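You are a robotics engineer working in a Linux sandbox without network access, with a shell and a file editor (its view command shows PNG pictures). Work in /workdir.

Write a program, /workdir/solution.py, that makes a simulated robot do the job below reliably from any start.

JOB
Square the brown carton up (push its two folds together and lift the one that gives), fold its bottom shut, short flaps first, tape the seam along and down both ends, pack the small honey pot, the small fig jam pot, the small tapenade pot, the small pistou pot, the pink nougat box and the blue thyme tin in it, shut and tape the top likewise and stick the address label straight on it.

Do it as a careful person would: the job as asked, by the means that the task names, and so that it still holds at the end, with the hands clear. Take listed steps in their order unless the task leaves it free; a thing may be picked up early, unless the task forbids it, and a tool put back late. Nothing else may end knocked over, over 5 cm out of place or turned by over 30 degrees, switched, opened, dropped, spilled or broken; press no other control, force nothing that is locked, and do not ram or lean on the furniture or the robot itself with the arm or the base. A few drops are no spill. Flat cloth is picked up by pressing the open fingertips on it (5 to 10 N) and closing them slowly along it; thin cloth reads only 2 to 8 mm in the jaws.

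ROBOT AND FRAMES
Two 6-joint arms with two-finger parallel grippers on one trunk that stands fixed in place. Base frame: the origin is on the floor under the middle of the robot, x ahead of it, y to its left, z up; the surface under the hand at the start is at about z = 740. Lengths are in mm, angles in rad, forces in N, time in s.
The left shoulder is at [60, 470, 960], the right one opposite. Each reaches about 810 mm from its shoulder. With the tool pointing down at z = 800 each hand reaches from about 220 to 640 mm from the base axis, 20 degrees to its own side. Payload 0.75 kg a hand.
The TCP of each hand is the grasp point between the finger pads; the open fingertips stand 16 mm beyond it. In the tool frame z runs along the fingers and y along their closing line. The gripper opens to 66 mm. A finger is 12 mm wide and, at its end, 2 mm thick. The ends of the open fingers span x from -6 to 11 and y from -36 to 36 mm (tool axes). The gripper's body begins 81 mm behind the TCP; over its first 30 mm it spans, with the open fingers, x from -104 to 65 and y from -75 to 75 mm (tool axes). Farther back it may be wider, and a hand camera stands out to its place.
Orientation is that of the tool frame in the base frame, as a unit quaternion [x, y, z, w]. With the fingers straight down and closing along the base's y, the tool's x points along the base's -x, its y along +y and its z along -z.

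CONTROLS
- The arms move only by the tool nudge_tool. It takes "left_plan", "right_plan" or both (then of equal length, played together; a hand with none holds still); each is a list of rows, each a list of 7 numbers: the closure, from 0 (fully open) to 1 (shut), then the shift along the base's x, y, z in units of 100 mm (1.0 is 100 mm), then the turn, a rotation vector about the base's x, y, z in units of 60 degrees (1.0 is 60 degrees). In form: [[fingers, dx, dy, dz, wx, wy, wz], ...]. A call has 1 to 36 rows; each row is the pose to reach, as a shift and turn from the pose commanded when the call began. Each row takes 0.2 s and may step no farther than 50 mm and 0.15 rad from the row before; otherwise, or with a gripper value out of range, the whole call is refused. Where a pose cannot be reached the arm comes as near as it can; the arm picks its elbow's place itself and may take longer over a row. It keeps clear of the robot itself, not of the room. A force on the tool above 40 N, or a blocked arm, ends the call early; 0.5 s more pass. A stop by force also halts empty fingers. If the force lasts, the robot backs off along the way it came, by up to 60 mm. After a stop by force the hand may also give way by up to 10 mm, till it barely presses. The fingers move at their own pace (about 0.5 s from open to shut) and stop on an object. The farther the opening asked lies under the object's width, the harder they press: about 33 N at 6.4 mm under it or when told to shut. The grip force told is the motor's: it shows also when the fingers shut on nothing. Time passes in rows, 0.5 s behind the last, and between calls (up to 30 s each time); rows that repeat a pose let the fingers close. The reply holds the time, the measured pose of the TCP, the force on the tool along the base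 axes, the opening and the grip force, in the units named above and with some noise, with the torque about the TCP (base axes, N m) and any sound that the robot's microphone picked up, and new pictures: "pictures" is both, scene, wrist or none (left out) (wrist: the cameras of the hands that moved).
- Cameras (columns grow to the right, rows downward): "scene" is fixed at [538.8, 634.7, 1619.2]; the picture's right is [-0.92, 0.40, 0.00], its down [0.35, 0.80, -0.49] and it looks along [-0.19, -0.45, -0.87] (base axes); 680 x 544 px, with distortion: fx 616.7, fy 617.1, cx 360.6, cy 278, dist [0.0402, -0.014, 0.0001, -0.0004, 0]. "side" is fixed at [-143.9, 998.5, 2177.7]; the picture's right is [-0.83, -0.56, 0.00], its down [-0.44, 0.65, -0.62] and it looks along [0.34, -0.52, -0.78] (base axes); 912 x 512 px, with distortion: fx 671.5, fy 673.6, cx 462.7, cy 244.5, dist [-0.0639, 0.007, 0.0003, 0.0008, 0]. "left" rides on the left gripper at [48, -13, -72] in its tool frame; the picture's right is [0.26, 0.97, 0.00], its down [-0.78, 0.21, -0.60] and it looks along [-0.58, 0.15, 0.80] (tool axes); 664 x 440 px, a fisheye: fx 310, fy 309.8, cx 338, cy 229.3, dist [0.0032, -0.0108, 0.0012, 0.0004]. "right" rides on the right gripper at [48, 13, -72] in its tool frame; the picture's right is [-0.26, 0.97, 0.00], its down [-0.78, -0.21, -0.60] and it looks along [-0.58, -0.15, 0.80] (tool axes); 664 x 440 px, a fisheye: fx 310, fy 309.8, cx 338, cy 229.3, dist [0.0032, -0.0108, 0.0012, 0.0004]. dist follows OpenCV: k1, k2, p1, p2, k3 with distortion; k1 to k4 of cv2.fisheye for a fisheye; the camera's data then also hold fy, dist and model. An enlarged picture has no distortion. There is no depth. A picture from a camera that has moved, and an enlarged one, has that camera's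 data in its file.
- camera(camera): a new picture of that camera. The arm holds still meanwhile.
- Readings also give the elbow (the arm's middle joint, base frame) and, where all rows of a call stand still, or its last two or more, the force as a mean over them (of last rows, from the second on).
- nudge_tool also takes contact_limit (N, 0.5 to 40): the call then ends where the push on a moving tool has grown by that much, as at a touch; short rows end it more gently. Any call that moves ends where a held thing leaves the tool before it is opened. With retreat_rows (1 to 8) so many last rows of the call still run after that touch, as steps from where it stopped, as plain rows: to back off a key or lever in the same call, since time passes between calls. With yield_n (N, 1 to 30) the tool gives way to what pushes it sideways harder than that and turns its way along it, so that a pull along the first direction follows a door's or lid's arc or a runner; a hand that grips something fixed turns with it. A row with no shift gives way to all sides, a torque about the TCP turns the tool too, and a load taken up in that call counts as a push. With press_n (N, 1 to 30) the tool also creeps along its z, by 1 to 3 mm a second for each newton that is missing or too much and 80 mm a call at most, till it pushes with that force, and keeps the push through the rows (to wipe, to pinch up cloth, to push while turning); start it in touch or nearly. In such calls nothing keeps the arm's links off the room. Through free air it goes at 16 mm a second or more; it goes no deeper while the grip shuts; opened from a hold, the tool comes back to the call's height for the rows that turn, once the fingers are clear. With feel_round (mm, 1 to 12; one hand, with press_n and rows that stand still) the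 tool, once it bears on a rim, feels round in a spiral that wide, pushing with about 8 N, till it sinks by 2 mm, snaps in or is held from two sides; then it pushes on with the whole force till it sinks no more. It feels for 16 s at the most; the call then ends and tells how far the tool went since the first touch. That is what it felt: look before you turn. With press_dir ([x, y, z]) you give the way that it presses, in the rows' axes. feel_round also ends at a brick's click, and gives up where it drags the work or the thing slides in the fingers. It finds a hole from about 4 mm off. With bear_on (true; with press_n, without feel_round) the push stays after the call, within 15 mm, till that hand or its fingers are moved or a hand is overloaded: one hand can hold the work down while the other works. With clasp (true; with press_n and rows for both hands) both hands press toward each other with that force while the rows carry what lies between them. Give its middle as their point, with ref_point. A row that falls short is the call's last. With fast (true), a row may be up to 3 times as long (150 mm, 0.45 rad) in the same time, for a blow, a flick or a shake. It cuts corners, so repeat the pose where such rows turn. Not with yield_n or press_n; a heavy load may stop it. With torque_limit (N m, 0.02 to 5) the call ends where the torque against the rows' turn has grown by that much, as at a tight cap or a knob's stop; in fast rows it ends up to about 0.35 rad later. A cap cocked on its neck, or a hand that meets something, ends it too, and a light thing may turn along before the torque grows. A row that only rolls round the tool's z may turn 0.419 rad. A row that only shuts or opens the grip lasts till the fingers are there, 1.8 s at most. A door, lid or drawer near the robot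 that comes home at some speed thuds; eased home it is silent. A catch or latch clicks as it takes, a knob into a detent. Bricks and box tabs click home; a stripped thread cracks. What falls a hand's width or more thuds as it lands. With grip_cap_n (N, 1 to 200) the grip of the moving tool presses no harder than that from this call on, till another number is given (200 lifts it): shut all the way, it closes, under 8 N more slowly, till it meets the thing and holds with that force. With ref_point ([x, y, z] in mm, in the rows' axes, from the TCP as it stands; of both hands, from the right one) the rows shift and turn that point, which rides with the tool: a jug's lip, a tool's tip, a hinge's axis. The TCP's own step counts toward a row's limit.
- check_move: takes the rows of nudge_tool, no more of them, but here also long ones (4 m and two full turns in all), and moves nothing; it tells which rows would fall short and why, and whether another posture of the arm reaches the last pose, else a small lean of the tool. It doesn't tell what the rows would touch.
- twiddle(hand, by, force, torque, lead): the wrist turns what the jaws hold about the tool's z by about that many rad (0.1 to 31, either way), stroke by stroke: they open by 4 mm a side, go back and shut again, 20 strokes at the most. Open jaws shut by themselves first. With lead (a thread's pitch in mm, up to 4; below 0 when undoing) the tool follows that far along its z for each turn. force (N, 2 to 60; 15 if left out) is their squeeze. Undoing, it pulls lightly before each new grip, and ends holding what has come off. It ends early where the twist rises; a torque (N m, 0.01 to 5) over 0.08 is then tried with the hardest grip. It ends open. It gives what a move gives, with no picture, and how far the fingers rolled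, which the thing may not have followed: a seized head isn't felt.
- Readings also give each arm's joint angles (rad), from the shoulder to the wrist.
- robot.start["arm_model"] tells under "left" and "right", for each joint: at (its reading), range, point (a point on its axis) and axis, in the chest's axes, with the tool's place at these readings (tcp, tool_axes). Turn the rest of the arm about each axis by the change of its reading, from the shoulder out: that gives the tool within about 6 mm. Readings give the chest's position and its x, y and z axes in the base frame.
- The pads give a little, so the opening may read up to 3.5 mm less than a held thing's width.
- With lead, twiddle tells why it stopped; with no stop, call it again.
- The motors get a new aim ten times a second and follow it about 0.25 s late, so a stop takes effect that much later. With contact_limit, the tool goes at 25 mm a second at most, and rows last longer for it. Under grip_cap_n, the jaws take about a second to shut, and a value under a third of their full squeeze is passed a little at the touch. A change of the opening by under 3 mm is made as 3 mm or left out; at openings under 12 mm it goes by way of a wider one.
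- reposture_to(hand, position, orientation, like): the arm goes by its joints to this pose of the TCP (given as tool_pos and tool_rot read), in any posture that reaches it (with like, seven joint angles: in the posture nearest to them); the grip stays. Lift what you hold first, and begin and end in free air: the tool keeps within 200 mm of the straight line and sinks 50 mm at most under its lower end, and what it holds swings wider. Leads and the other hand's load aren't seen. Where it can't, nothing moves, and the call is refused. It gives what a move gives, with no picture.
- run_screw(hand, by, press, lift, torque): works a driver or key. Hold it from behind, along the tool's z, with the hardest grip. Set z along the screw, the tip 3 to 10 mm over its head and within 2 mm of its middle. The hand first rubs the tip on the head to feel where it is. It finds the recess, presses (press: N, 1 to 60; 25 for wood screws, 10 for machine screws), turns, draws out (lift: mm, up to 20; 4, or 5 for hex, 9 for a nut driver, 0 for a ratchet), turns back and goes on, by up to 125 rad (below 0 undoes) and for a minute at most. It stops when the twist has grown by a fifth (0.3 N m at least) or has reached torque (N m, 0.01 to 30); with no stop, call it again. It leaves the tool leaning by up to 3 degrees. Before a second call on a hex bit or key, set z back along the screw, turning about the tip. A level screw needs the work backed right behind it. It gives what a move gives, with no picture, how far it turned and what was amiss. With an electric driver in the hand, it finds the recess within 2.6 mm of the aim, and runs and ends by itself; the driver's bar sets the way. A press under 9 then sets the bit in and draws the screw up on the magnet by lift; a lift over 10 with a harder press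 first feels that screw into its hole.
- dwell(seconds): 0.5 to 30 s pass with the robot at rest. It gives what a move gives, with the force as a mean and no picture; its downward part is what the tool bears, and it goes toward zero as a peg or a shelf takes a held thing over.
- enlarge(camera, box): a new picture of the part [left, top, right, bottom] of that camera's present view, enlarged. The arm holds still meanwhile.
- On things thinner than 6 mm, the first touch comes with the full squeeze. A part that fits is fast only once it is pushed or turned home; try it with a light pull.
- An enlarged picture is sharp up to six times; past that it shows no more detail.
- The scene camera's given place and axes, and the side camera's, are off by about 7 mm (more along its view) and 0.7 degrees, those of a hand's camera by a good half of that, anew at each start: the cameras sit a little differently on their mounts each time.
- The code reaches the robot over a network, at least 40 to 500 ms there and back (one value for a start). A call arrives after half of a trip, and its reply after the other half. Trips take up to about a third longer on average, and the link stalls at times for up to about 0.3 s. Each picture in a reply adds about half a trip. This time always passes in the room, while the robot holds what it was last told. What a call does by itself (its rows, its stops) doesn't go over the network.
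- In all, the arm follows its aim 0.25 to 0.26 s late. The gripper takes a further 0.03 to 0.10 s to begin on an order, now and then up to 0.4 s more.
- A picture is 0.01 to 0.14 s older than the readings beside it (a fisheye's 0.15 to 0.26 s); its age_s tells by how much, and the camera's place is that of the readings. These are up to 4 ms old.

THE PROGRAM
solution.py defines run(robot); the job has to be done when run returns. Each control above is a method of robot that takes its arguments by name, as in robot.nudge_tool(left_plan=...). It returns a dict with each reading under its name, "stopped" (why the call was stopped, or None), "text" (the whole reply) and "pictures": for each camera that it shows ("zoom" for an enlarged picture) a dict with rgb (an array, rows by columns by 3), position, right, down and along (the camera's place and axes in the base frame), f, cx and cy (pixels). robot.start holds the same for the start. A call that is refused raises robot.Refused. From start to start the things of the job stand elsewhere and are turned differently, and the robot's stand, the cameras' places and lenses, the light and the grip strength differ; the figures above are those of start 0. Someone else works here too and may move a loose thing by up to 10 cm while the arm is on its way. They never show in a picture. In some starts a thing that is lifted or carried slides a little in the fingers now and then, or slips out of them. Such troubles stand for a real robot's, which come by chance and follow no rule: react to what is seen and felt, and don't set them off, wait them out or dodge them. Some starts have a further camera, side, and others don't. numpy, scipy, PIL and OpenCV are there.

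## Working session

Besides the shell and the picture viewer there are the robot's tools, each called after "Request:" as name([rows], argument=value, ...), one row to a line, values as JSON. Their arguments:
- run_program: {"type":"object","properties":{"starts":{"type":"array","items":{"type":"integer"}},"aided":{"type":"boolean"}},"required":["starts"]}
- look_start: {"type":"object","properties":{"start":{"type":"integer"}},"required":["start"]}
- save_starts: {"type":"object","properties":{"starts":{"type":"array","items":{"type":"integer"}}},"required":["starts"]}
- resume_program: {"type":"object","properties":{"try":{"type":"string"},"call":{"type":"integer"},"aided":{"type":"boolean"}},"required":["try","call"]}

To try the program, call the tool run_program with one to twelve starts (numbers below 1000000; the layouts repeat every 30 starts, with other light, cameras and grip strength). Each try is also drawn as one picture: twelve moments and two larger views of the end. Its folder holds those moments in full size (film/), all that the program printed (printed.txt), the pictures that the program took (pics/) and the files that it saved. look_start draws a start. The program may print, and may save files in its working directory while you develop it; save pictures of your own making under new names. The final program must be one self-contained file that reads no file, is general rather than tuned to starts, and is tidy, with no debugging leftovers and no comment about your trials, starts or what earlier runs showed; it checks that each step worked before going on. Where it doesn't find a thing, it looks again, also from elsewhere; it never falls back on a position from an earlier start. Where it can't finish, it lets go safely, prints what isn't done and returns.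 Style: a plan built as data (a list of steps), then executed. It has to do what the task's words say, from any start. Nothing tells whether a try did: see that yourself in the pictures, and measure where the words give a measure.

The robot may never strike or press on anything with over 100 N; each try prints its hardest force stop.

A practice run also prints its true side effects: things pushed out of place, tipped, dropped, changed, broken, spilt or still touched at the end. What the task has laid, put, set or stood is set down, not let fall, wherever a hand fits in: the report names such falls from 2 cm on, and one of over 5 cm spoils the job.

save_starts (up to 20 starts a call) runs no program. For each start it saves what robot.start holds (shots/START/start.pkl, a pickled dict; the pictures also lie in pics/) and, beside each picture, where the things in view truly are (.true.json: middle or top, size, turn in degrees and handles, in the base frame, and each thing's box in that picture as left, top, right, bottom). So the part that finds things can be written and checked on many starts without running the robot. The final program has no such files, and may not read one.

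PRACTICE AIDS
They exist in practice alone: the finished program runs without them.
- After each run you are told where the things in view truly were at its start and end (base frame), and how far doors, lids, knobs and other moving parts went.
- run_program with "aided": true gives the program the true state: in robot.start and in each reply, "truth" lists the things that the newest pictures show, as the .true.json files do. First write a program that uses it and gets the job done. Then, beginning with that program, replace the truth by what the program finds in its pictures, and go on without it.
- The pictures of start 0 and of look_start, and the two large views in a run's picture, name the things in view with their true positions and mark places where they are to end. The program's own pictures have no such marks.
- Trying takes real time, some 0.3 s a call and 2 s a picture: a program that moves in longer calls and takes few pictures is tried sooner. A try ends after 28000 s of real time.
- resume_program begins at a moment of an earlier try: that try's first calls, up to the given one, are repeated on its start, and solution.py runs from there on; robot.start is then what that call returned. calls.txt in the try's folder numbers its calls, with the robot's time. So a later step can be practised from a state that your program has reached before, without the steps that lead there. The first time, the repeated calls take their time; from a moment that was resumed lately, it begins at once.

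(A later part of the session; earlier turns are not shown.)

```bash
cd /workdir && ls && wc -l lib/*.py
```

```text
burnt0.pkl
burnt1.pkl
cal1.py
cal2.py
dev.py
dry.py
dry2.py
dry3.py
exp
fr1.py
fr2.py
fr3.py
goods0.pkl
goods1.pkl
gv.pkl
k.py
lay.py
lib
mk.sh
mk2.sh
mk3.sh
mont.py
mv.py
off.py
old
pics
pr.sh
runs
shots
solution.py
src
st.py
start0
sub.py
t0.log
t1.log
t1.py
t10.py
t100.py
t11.py
t12.py
t13.py
t14.py
t15.py
t16.py
t17.py
t18.py
t19.py
t2.py
t20.py
t21.py
t22.py
t23.py
t24.py
t25.py
t3.py
t30.py
t31.py
t32.py
t32_1.py
t32_3.py
t33.py
t34.py
t35.py
t36.py
t37.py
t38.py
t39.py
t4.py
t40.py
t41.py
t42.py
t43.py
t44.py
t45.py
t46.py
t47.py
t48.py
t49.py
t5.py
t50.py
t51.py
t52.py
t53.py
t54.py
t55.py
t56.py
t57.py
t58.py
t59.py
t6.py
t60.py
t61.py
t62.py
t63.py
t64.py
t65.py
t66.py
t67.py
t68.py
t69.py
t7.py
t70.py
t71.py
t72.pkl
t72.py
t72.txt
t73.py
t74.pkl
t74.py
t75.py
t76.py
t77.pkl
t77.py
t78.py
t79.py
t8.py
t80.py
t81.py
t82.py
t83.py
t84.py
t85.py
t86.py
t87.py
t88.py
t89.py
t9.py
t90.py
t91.py
t92.py
t93.py
t94.py
t95.py
t96.py
t97.py
t98.py
t99.py
tr.py
v
vv.py
    97 lib/a_geo.py
   194 lib/b_arm.py
   165 lib/c_rig.py
    90 lib/d_things.py
   179 lib/e_sight.py
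   283 lib/e_view.py
   203 lib/f_eyes.py
   631 lib/g_job.py
    41 lib/h_plan.py
    10 lib/i_run.py
   153 lib/z_dev.py
  2046 total
```

```bash
cd /workdir && cat lib/e_sight.py lib/e_view.py
```

```text
# ---------------------------------------------------------------- pictures from the hands' cameras

def cast(origin, rays, boxes):
    """How far each ray goes until it meets one of the boxes."""
    best = np.full(len(rays), np.inf)
    for middle, axes, half in boxes:
        o, d = (origin - middle) @ axes, rays @ axes + 1e-9
        a, b = (-half - o) / d, (half - o) / d
        enter, leave = np.minimum(a, b).max(1), np.maximum(a, b).min(1)
        best = np.where((enter < leave) & (enter > 0), np.minimum(enter, best), best)
    return best


def sample(image, uv):
    flat = np.vstack([uv.reshape(-1, 2), [0, 0]]).astype(np.float32)[:, None]
    parts = [cv2.remap(image, flat[k:k + 30000], None, cv2.INTER_LINEAR) for k in range(0, len(flat), 30000)]
    return np.concatenate(parts)[:-1].reshape(uv.shape[:-1] + image.shape[2:])


class View:
    """A fisheye picture, the joint readings that go with it, and which of its pixels the robot does not hide."""

    def __init__(self, arm, other, picture):
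        self.arm, self.q = arm, arm.q
        p, R = arm.read_pose(arm.q)
        self.mount = R.T @ (picture['position'] - p), R.T @ np.array([picture[k] for k in ('right', 'down', 'along')]).T
        self.focus, self.centre, self.dist = vec(picture['f'], picture['fy']), vec(picture['cx'], picture['cy']), picture['dist']
        self.rgb = cv2.GaussianBlur(picture['rgb'].astype(np.float32), (0, 0), .7)
        self.camera = self.pose()
        rows, columns = self.rgb.shape[:2]
        uv = np.stack(np.meshgrid(np.arange(1.5, columns, 4), np.arange(1.5, rows, 4)), -1)
        p, R = arm.pose()
        fingers = [(p + R @ c, R, half + 1.5) for name, (c, _, half) in hand_boxes(arm.side, arm.gap).items() if 'finger' in name]
        rays = self.rays(uv.reshape(-1, 2))
        own, others = (np.isfinite(cast(self.camera[0], rays, boxes)).reshape(uv.shape[:2]) for boxes in (fingers, other.boxes()))
        own &= cv2.erode(self.rgb.max(-1), np.ones((7, 7)))[2::4, 2::4] < 100
        hidden = own | others | (norm(uv - self.centre) > 1.04 * self.focus[0])
        self.free = cv2.resize(np.float32(~hidden), (columns, rows), interpolation=cv2.INTER_NEAREST)

    def pose(self, errors=None):
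        e = self.arm.errors if errors is None else errors
        p, R = self.arm.pose(self.q, e)
        return p + R @ (self.mount[0] + e[12:15]), R @ expm(np.radians(e[15:18])) @ self.mount[1]

    def stretch(self, angle):
        return 1 + sum(k * np.minimum(angle, 1.3) ** (2 * n + 2) for n, k in enumerate(self.dist))

    def project(self, points, camera=None):
        origin, axes = camera or self.camera
        d = (points - origin) @ axes
        r = norm(d[..., :2]) + 1e-9
        angle = np.arctan2(r, d[..., 2])
        return self.centre + self.focus * d[..., :2] * (angle * self.stretch(angle) / r)[..., None]

    def rays(self, uv):
        xy = (uv - self.centre) / self.focus
        r = angle = norm(xy) + 1e-9
        for _ in range(5):
            angle = r / self.stretch(angle)
        return np.column_stack([xy * (np.sin(angle) / r)[:, None], np.cos(angle)]) @ self.camera[1].T

    def across(self, points, along, out):
        """Where edge points lie in the picture, and the unit steps across their edges there, toward out."""
        uv = self.project(points)
        step = unit(self.project(points + along) - uv)[:, ::-1] * [1, -1]
        return uv, step * np.sign(((self.project(points + out) - uv) * step).sum(1))[:, None]

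    def trace(self, uv, step, like, reach):
        """For each expected edge point: how far along its step a thing of this likeness ends, or nan."""
        s = np.arange(-reach - 4, reach + 5)
        line = uv[:, None] + step[:, None] * s[:, None]
        rgb, free = sample(self.rgb, line), sample(self.free, line) > .99
        alike = like(rgb)
        change = np.pad(norm(rgb[:, 2:] - rgb[:, :-2]), ((0, 0), (1, 1)))
        inside, outside = (alike[:, :-8] + alike[:, 1:-7]) / 2, (alike[:, 8:] + alike[:, 7:-1]) / 2
        strength = change[:, 4:-4] * inside * np.clip(1.05 + 2 / reach - outside, 0, 1) * free[:, :-8] * free[:, 8:]
        best, rows = (strength * (1 - .4 * (s[4:-4] / reach) ** 2)).argmax(1), np.arange(len(uv))
        near = best[:, None] + 4 + np.arange(-2, 3)
        weight = change[rows[:, None], near] ** 3 + 1e-6
        return np.where(strength[rows, best] > 12, (weight * s[near]).sum(1) / weight.sum(1), np.nan)


class Match:
    """Edges that were expected in a view, and where they were found."""

    def __init__(self, view, edges, like, reach):
        uv, step = view.across(*edges)
        off = view.trace(uv, step, like, reach)
        self.view, self.used, self.count = view, np.isfinite(off), (sample(view.free, uv - 5 * step) * sample(view.free, uv + 5 * step) > .9).sum()
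        self.step, self.found = step[self.used], (uv + step * off[:, None])[self.used]
        self.hits = (abs(off[self.used]) < 1.5).sum()
        self.share = self.hits / max(self.count, 30)

    def misfit(self, points, camera=None):
        return ((self.view.project(points[self.used], camera) - self.found) * self.step).sum(1)


def ramp(x, low, high):
    return np.clip((x - low) / (high - low), 0, 1)


def tints(rgb):
    """Red over green and green over blue as shares of the brightness, and the brightness."""
    r, g, b = np.moveaxis(rgb, -1, 0)
    return (r - g) / (r + g + b + 30), (g - b) / (r + g + b + 30), (r + g + b) / 3


def brown(rgb):
    warm, yellow, light = tints(rgb)
    return ramp(warm, -.02, 0) * ramp(warm + yellow, .04, .08) * ramp(light, 20, 35)


def hsv(rgb):
    """Hue in degrees from red, saturation, and value."""
    r, g, b = np.moveaxis(rgb, -1, 0)
    return np.degrees(np.arctan2(1.732 * (g - b), 2 * r - g - b)), 1 - (rgb.min(-1) + 2) / (rgb.max(-1) + 2), rgb.max(-1)


def dark(rgb):
    return ramp(rgb.max(-1), 150, 70)


def polygon(corners, step=10):
    """Edge points of a level polygon that runs counterclockwise: places, directions along and outward."""
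    corners, parts = np.array(corners, float), []
    for a, b in zip(corners, np.roll(corners, -1, 0)):
        if norm(b - a) > 12:
            t = np.linspace(4, norm(b - a) - 4, int(norm(b - a) / step) + 2)[:, None]
            parts.append(np.stack([a + t * unit(b - a), 0 * t + unit(b - a), 0 * t + np.cross(unit(b - a), Z)]))
    return np.concatenate(parts, 1)


def rectangle(x, y, z, step):
    return polygon([(-x, -y, z), (x, -y, z), (x, y, z), (-x, y, z)], step)


def moved(edges, place):
    """Edges of a thing at a place (x, y, heading)."""
    out = edges @ rot(Z, place[2]).T
    out[0, :, :2] += place[:2]
    return out


def refine(x, spread, measure, reaches, centre=None):
    """Robust Gauss-Newton. measure(x, reach) looks for edges and gives their misfit as a function of x."""
    x, centre = np.array(x, float), np.array(x if centre is None else centre, float)
    for reach in reaches:
        misfit = measure(x, reach)
        r = misfit(x)
        J = np.array([(misfit(x + d) - r) / .01 for d in np.diag(.01 * spread)]).T
        step = np.zeros(len(x))
        for scale in np.maximum(.7, reach / vec(2, 3, 4, 6, 6, 6)):
            W = J.T / (1 + ((r + J @ step) / scale) ** 2) / (4 + scale ** 2)
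            step = -np.linalg.solve(W @ J + np.eye(len(x)), W @ r + (x - centre) / spread)
        x = x + step * spread
    return x


def places(place, span, steps):
    """A grid of level shifts and a row of headings that cover a span round a place."""
    grid = [np.linspace(-s, s, 2 * int(np.ceil(s / d)) + 1) + p for p, s, d in zip(place, span, steps)]
    return np.stack(np.meshgrid(grid[0], grid[1], 0), -1).reshape(-1, 1, 3), grid[2]


def search(view, edges, like, place, span, width):
    """The place (x, y, heading) within a span of the given one at which a thing's outline best parts its colour from the rest."""
    radius = norm(edges[0, :, :2]).max()
    shifts, turns = places(place, span, vec(1, 1, np.degrees(1 / radius)) * width * .7)
    edges, scores = edges[:, ::edges.shape[1] // 70 + 1], np.zeros((len(turns), len(shifts)))
    blur = width * view.focus[0] / norm(view.camera[0] - vec(*place[:2], edges[0, :, 2].mean())) / 2.5
    image = cv2.GaussianBlur((like(view.rgb) - .5) * view.free, (0, 0), blur)
    for k, turn in enumerate(turns):
        points, _, out = edges @ rot(Z, turn).T
        for sign in (1, -1):
            scores[k] += sign * sample(image, view.project(points - sign * width * out + shifts)).mean(1)
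    k, n = np.unravel_index(scores.argmax(), scores.shape)
    return vec(*shifts[n, 0, :2], turns[k])


# ---------------------------------------------------------------- the carton in a picture

def card_edges(carton):
    """Points on the rims of both faces of every piece of card: the piece's number, and place, along and outward in its own axes."""
    pieces, parts = [], []
    for k, (_, _, (x, y, z)) in enumerate(carton.boxes()):
        for face in (-z, z):
            parts.append(rectangle(x, y, face, 11))
            parts[-1][2, :, 2] = np.sign(face)
            pieces += [k] * parts[-1].shape[1]
    return np.array(pieces), np.concatenate(parts, 1)


def placed(boxes, pieces, edges):
    """Such edges in the base frame."""
    middles, axes = (np.array([b[k] for b in boxes])[pieces] for k in (0, 1))
    out = np.einsum('nij,knj->kni', axes, edges)
    out[0] += middles
    return out


def outline(view, boxes, pieces, edges):
    """Which of the edges show as a piece's contour, the ways outward from them, and which of them have no card behind them."""
    eye, (points, along, corner) = view.camera[0], placed(boxes, pieces, edges)
    out = unit(np.cross(points - eye, along))
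    out *= np.sign((out * corner).sum(1))[:, None]
    own = placed(boxes, pieces, edges[[0, 2]] * [[[1, 1, 1]], [[0, 0, 1]]])[1]
    contour = ((out * own).sum(1) > 0) & ((out * (corner - own)).sum(1) > 0)
    behind = np.min([cast(eye, unit(points + d * out - eye), boxes) for d in (1, 5)], 0) - norm(points - eye)
    seen = contour & (behind > 25)
    return seen, np.stack([points, along, out])[:, seen], np.isinf(behind[seen])


def card_colour(view, boxes):
    """A likeness for card in this picture's light, taken from where the boxes are expected."""
    uv = view.project(np.vstack([box_skin((middle, axes, .8 * half)) for middle, axes, half in boxes]))
    rgb = sample(view.rgb, uv)
    hue, saturation, _ = hsv(np.vstack([rgb[brown(rgb) * sample(view.free, uv) > .9], [190, 150, 100]]))
    (reddest, usual), palest = np.percentile(hue, (20, 50)), np.percentile(saturation, 20)

    def like(rgb):
        hue, saturation, value = hsv(rgb)
        return ramp(hue - reddest, -6, -2.5) * ramp(hue - usual, 26, 14) * ramp(saturation / palest, .5, .75) * ramp(value, 15, 30)

    return like


def fit_carton(view, carton, like, reaches):
    """Move the carton and its open flaps until its contours lie on those in the picture. Gives it and the share that does."""
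    pieces, edges = card_edges(carton)
    loose, shares = [name for name in FLAPS if carton.flaps[name] != 90], []
    slack = 4 if carton.lower == 0 and carton.axes[2, 2] < .5 else 1

    def make(x):
        return carton.but(carton.middle[:2] + x[:2], rot(Z, x[2]) @ carton.axes, x[3], **dict(zip(loose, x[4:])))

    def measure(x, reach):
        seen, shown, outer = outline(view, make(x).boxes(), pieces, edges)
        shares.append(Match(view, shown[:, outer], like, reach).share)
        use = outer | (reach < 9)
        match, use = Match(view, shown[:, use], like, reach), np.flatnonzero(seen)[use]
        return lambda x: match.misfit(placed(make(x).boxes(), pieces[use], edges[:1, use])[0])

    x = vec(0, 0, 0, carton.skew, *[carton.flaps[name] for name in loose])
    x = refine(x, vec(20, 20, 8, slack, *[2] * len(loose)), measure, reaches, x * [1, 1, 1, slack > 1, *[1] * len(loose)])
    return make(x), shares[-1]


def flap_angle(view, carton, like, name):
    """A flap's angle: the given one, unless its contour is missing there and clear at another."""
    pieces, edges = card_edges(carton)
    own = (pieces == 4 + 2 * FLAPS.index(name)) & (edges[0, :, 1] > -FLAP / 2)

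    def fit(angle):
        match = Match(view, outline(view, carton.but(**{name: angle}).boxes(), pieces[own], edges[:, own])[1], like, 3)
        return match.hits / max(match.count, 8), angle

    share, angle = fit(carton.flaps[name])
    if angle == 90 or share > .25:
        return angle
    return max([(.6, angle)] + [fit(a) for a in np.arange(-20, 85, 1.5)])[1]


def match_carton(view, carton):
    """Such a fit after a search for the carton's place and its flaps' angles."""
    reaches, like = (22, 16, 11, 8, 6, 4, 3, 3), card_colour(view, carton.boxes())
    best, share = fit_carton(view, carton, like, reaches)
    if share < .74:
        _, edges, outer = outline(view, carton.boxes(), *card_edges(carton))
        edges = edges[:, outer]
        edges[0, :, :2] -= carton.middle[:2]
        place = search(view, edges, like, vec(*carton.middle[:2], 0), (110, 110, 24), 14)
        other, other_share = fit_carton(view, carton.but(place, rot(Z, place[2]) @ carton.axes), like, reaches)
        best = other if other_share > share + .1 else best
    return fit_carton(view, best.but(**{name: flap_angle(view, best, like, name) for name in FLAPS}), like, reaches[3:])


def place_carton(view, expected, guesses):
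    """The carton as the picture shows it: as expected, unless another guess fits clearly better. None if it is not seen clearly."""
    best, share = match_carton(view, expected)
    for guess in guesses:
        other, other_share = match_carton(view, guess)
        if other_share > share + .08:
            best, share = other, other_share
    return best if share > .74 else None


# ---------------------------------------------------------------- the flat carton and the tape gun in a picture

def fit_edges(view, edges, like, place, span, width):
    """A thing's place near the given one, from its edges as a function of the place; None if too few of them are found."""
    def measure(x, reach):
        own = edges(x)
        matches.append(Match(view, moved(own, x), like, reach))
        return lambda x: matches[-1].misfit(moved(own, x)[0])

    matches = []
    found = refine(search(view, edges(place), like, place, span, width), vec(15, 15, 8), measure, (16, 12, 8, 6, 4, 3, 3))
    return found if matches[-1].share > .62 and matches[-1].count > 25 else None


def place_flat(view, place):
    return fit_edges(view, lambda _: FLAT_EDGES, card_colour(view, flat_boxes(place)), place, (110, 110, 30), 14)


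def contour(eye, corners):
    """The edge points of a convex body's outline as seen from an eye."""
    middle = corners.mean(0)
    seen = (corners - eye) @ aim(middle - eye, X + Y)
    hull = corners[cv2.convexHull(np.float32(1000 * seen[:, :2] / seen[:, 2:]), returnPoints=False)[:, 0]]
    parts = []
    for a, b in zip(hull, np.roll(hull, -1, 0)):
        count = round(norm(b - a) / 5)
        for p in a + np.outer((np.arange(count) + .5) / max(count, 1), b - a):
            out = unit(np.cross(p - eye, b - a))
            parts.append([p, unit(b - a), out * np.sign(out @ (p - middle))])
    return np.stack(parts, 1)


def red(rgb):
    hue, saturation, value = hsv(rgb)
    return ramp(abs(hue + 2), 22, 14) * ramp(saturation, .08, .2) * ramp(value, 25, 45)


GUN_RED = [np.array([(x, 33 + y * a, GUN_LEVEL + z * b) for x in (-292, -165.7) for y, z in ((11, 12), (8.6, 17.9), (2.8, 20.3))
                     for a in (-1, 1) for b in (-1, 1)]), RING * 37.8 + vec(-105.7, 60, GUN_LEVEL + 26.8)]


def place_gun(view, place, span):
    """The gun's place, from its red handle and hub."""
    def edges(place):
        origin, axes = frame(place, 0)
        return np.concatenate([contour((view.camera[0] - origin) @ axes, part) for part in GUN_RED], 1)

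    return fit_edges(view, edges, red, place, span, 7)


# ---------------------------------------------------------------- the goods, by the labels on their tops, and the address label

def colours(rgb):
    """Red against green, yellow against blue and, counting less, brightness; a change of light only shifts these."""
    return np.log(rgb + 12) @ np.float32([[1, .5, .2], [-1, .5, .2], [0, -1, .2]])


def label_fits(view, place, level, span, half, ground, contrast, pixel, step):
    """Search a level plane for a white rectangle on a ground whose colour differs from it by this contrast.
    Gives the best separate fits as (correlation, place)."""
    size = norm(vec(*half)) + 18
    r, n = int(size / pixel), int(span[0] / pixel)
    x, y = np.meshgrid(*[np.arange(-n - r, n + r + 1) * pixel] * 2)
    uv = view.project(np.stack([x + place[0], y + place[1], 0 * x + level], -1))
    blur = pixel * view.focus[0] / norm(view.camera[0] - vec(*place[:2], level)) / 3
    rgb = cv2.morphologyEx(sample(cv2.GaussianBlur(view.rgb, (0, 0), blur), uv), cv2.MORPH_CLOSE, np.ones((int(2.3 / pixel + .5) * 2 + 1,) * 2))
    free, image = sample(view.free, uv), colours(rgb)
    layers = [free * layer for layer in (1, image @ np.float32(unit(contrast)), (image ** 2).sum(-1), *np.moveaxis(image, -1, 0))]
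    x, y = (a[n:n + 2 * r + 1, n:n + 2 * r + 1] for a in (x, y))
    turns, scores = place[2] + np.arange(-span[2], span[2] + .1, step), []
    for turn in turns:
        u, v = x * cos(turn) + y * sin(turn), y * cos(turn) - x * sin(turn)
        label = np.float32(ramp(np.maximum(abs(u) - half[0], abs(v) - half[1]), pixel, -pixel))
        mask = np.maximum(label, np.float32(ramp(ground(u, v), 0, -2 * pixel)))
        area, total, squares, *sums = (cv2.matchTemplate(layer, mask, cv2.TM_CCORR) + 1e-3 for layer in layers)
        inner, inner_total = (cv2.matchTemplate(layer, label, cv2.TM_CCORR) for layer in layers[:2])
        spread = np.maximum(squares - sum(s * s for s in sums) / area, 0) + mask.sum() * .02 ** 2
        scores.append((total * inner / area - inner_total) * np.sqrt(abs(area) / mask.sum() / spread / np.maximum(inner - inner ** 2 / area, 1)))
    best, turn = np.max(scores, 0), turns[np.argmax(scores, 0)]
    peaks = np.argwhere(best == cv2.dilate(best, np.ones((r, r))))
    return sorted(((best[j, i], (place[0] + (i - n) * pixel, place[1] + (j - n) * pixel, turn[j, i])) for j, i in peaks), reverse=True)


def find_labels(view, place, level, span, half, ground, contrast, count):
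    """The likeliest places of such a label, searched coarsely and then finely."""
    pixel = np.sqrt(norm(vec(*half))) / 2.4
    return [label_fits(view, rough, level, (2 * pixel, 2 * pixel, 9), half, ground, contrast, pixel / 3.5, 1.5)[0]
            for _, rough in label_fits(view, place, level, span, half, ground, contrast, pixel, 9)[:count]]


LID_CONTRAST = {'honey pot': (9, 138, -29), 'fig jam pot': (49, -32, -38), 'tapenade pot': (7, 3, -73), 'pistou pot': (-49, 25, -40),
                'nougat box': (18, 4, -6), 'thyme tin': (-31, -47, -13)}
LID_LABEL = {'nougat box': (14, 18), 'thyme tin': (12.5, 20)}


def place_good(view, name, place, span, foot):
    """The place of one of the goods that stands at this height; a pot has no heading."""
    size, half, contrast = GOODS[name], LID_LABEL.get(name, (18.5, 10.5)), LID_CONTRAST[name]
    x, y = size[:2] / 2
    rim, edge = np.stack([RING * 23.7, RING]) if size is POT else rectangle(x, y, 0, 5)[[0, 2]], rectangle(*half, 0, 3)[[0, 2]]
    edge = edge[:, edge[1, :, int(size is POT)] != 0]

    def top(u, v):
        return np.hypot(u, v) - 23 if size is POT else np.maximum(abs(u) - x, abs(v) - y) + 1

    def judge(score, found):
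        """The correlation, marked down unless a rim lies all round, the label is white, and the top's colour begins at its edges."""
        origin, axes = frame(found, foot + size[2])
        uv = [view.project(origin + (points + d * out) @ axes.T) for points, out in (rim, edge) for d in (-3.3, 3.3)]
        inside, outside, label, ground = (colours(sample(view.rgb, p)) for p in uv)
        tint, agreement = np.median(label, 0), unit(ground - label + 1e-6) @ unit(contrast)
        return score * (ramp(np.percentile(norm(inside - outside), 25), .04, .12) * ramp(np.percentile(agreement, 20), .5, .94)
                        * ramp(abs(tint[0] - .07), .33, .21) * ramp(abs(tint[1] - .2), .45, .3) * ramp(sample(view.free, uv[0]).mean(), .5, .8))

    fits = find_labels(view, vec(*place[:2], 0), foot + size[2], (span, span, 90), half, top, contrast, 2 + span // 50)
    score, found = max((judge(*fit), fit[1]) for fit in fits)
    return vec(*found) * [1, 1, size is not POT] if score > (.38 if span > 50 else .3) else None


def place_label(view, place, span, level=LABEL_TOP):
    """The address label's place at a level: where a rectangle of its size is whiter inside than outside all along its rim."""
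    rim = rectangle(*LABEL_HALF, level, 7)
    white = np.log(cv2.morphologyEx(view.rgb[..., 2], cv2.MORPH_CLOSE, np.ones((5, 5))) + 12)
    white[view.free < .5] = np.nan

    def steps(turn, shifts, width):
        points, _, out = rim @ rot(Z, turn).T
        inside, outside = (sample(white, view.project(points + s * width * out + shifts)) for s in (-1, 1))
        return np.nan_to_num(inside - outside)

    for width, enough in ((6, .08), (2.5, .15), (1.2, .3)):
        shifts, turns = places(place, span, [.7 * width] * 3)
        scores = np.array([np.tanh(steps(turn, shifts, width) / enough).mean(1) for turn in turns])
        k, n = np.unravel_index(scores.argmax(), scores.shape)
        place, span = vec(*shifts[n, 0, :2], turns[k]), [1.3 * width] * 3
    return place if (steps(turns[k], shifts[n], 3.5) > .06).mean() > .77 else None


# ---------------------------------------------------------------- the tape

def roller_aside(view, carton, x, z, expected):
    """How far the gun's roller, z above the carton, lies beside the seam, by its black rim; as expected if that is not seen."""
    arc = np.array([(-12.3 * cos(a), -25, RIM + 2 + ROLLER + z + 12.3 * sin(a)) for a in range(-32, 65, 8)])
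    grid = np.stack(np.meshgrid(x + np.arange(-14, 14.1, .7), np.arange(-45, 40, .7), 0), -1).reshape(-1, 1, 3)
    light = np.log(view.rgb[..., 0] + 12)
    inner, rim, outer = (sample(light, view.project(carton.middle + (grid + arc + y * Y) @ carton.axes.T)) for y in (3.5, 0, -4))
    score = np.clip(np.minimum(inner, outer) - rim, -.2, .8).mean(1)
    return grid[score.argmax(), 0, 1] if score.max() > .25 else expected


def top_aside(view, carton):
    """How far the carton's top lies to the left of its expected place, by its right edge; 0 if that is not seen."""
    edge, shifts = np.array([vec(x, -WIDE - CARD / 2, RIM + 2) for x in range(-60, 81, 10)]), np.arange(-36, 37)
    uv = view.project(carton.middle + (edge + shifts[:, None, None] * Y) @ carton.axes.T)
    card = card_colour(view, carton.boxes())(sample(view.rgb, uv)).mean(1)
    steps = card[8:] - card[:-8]
    return np.average(shifts[4:-4], weights=np.maximum(steps - .8 * steps.max(), 0)) if steps.max() > .5 else 0


def is_taped(view, carton, part):
    """True if both edges of a strip of tape are seen all along the seam, or well down the near or the far wall; else None."""
    if part == 'seam':
        line, facing = [vec(x, 0, RIM + 2) for x in range(-80, 81, 10)], Z
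    else:
        facing = X if part == 'far' else -X
        line = [(LONG + CARD) * facing + (RIM - z) * Z for z in range(8, 37, 4)]
    if unit(view.camera[0] - carton.at(*line[0])) @ carton.axes @ facing < .12:
        return None
    uv = view.project(carton.middle + (np.array(line)[:, None] + np.outer(np.arange(-47, 48), Y)) @ carton.axes.T)
    image, free = cv2.blur(colours(sample(view.rgb, uv))[..., :2], (5, 1)), sample(view.free, uv)
    step = (image[:, 8:] - image[:, :-8]) * (free[:, 8:] * free[:, :-8])[..., None]
    edges = np.sqrt(np.maximum(-(step[:, :-48] * step[:, 48:]).sum(-1), 0))
    strip = cv2.dilate(edges, np.ones((1, 9)))[:, np.minimum(edges, .15).sum(0).argmax()]
    return True if (strip < .045).sum() <= (part == 'seam') else None
```

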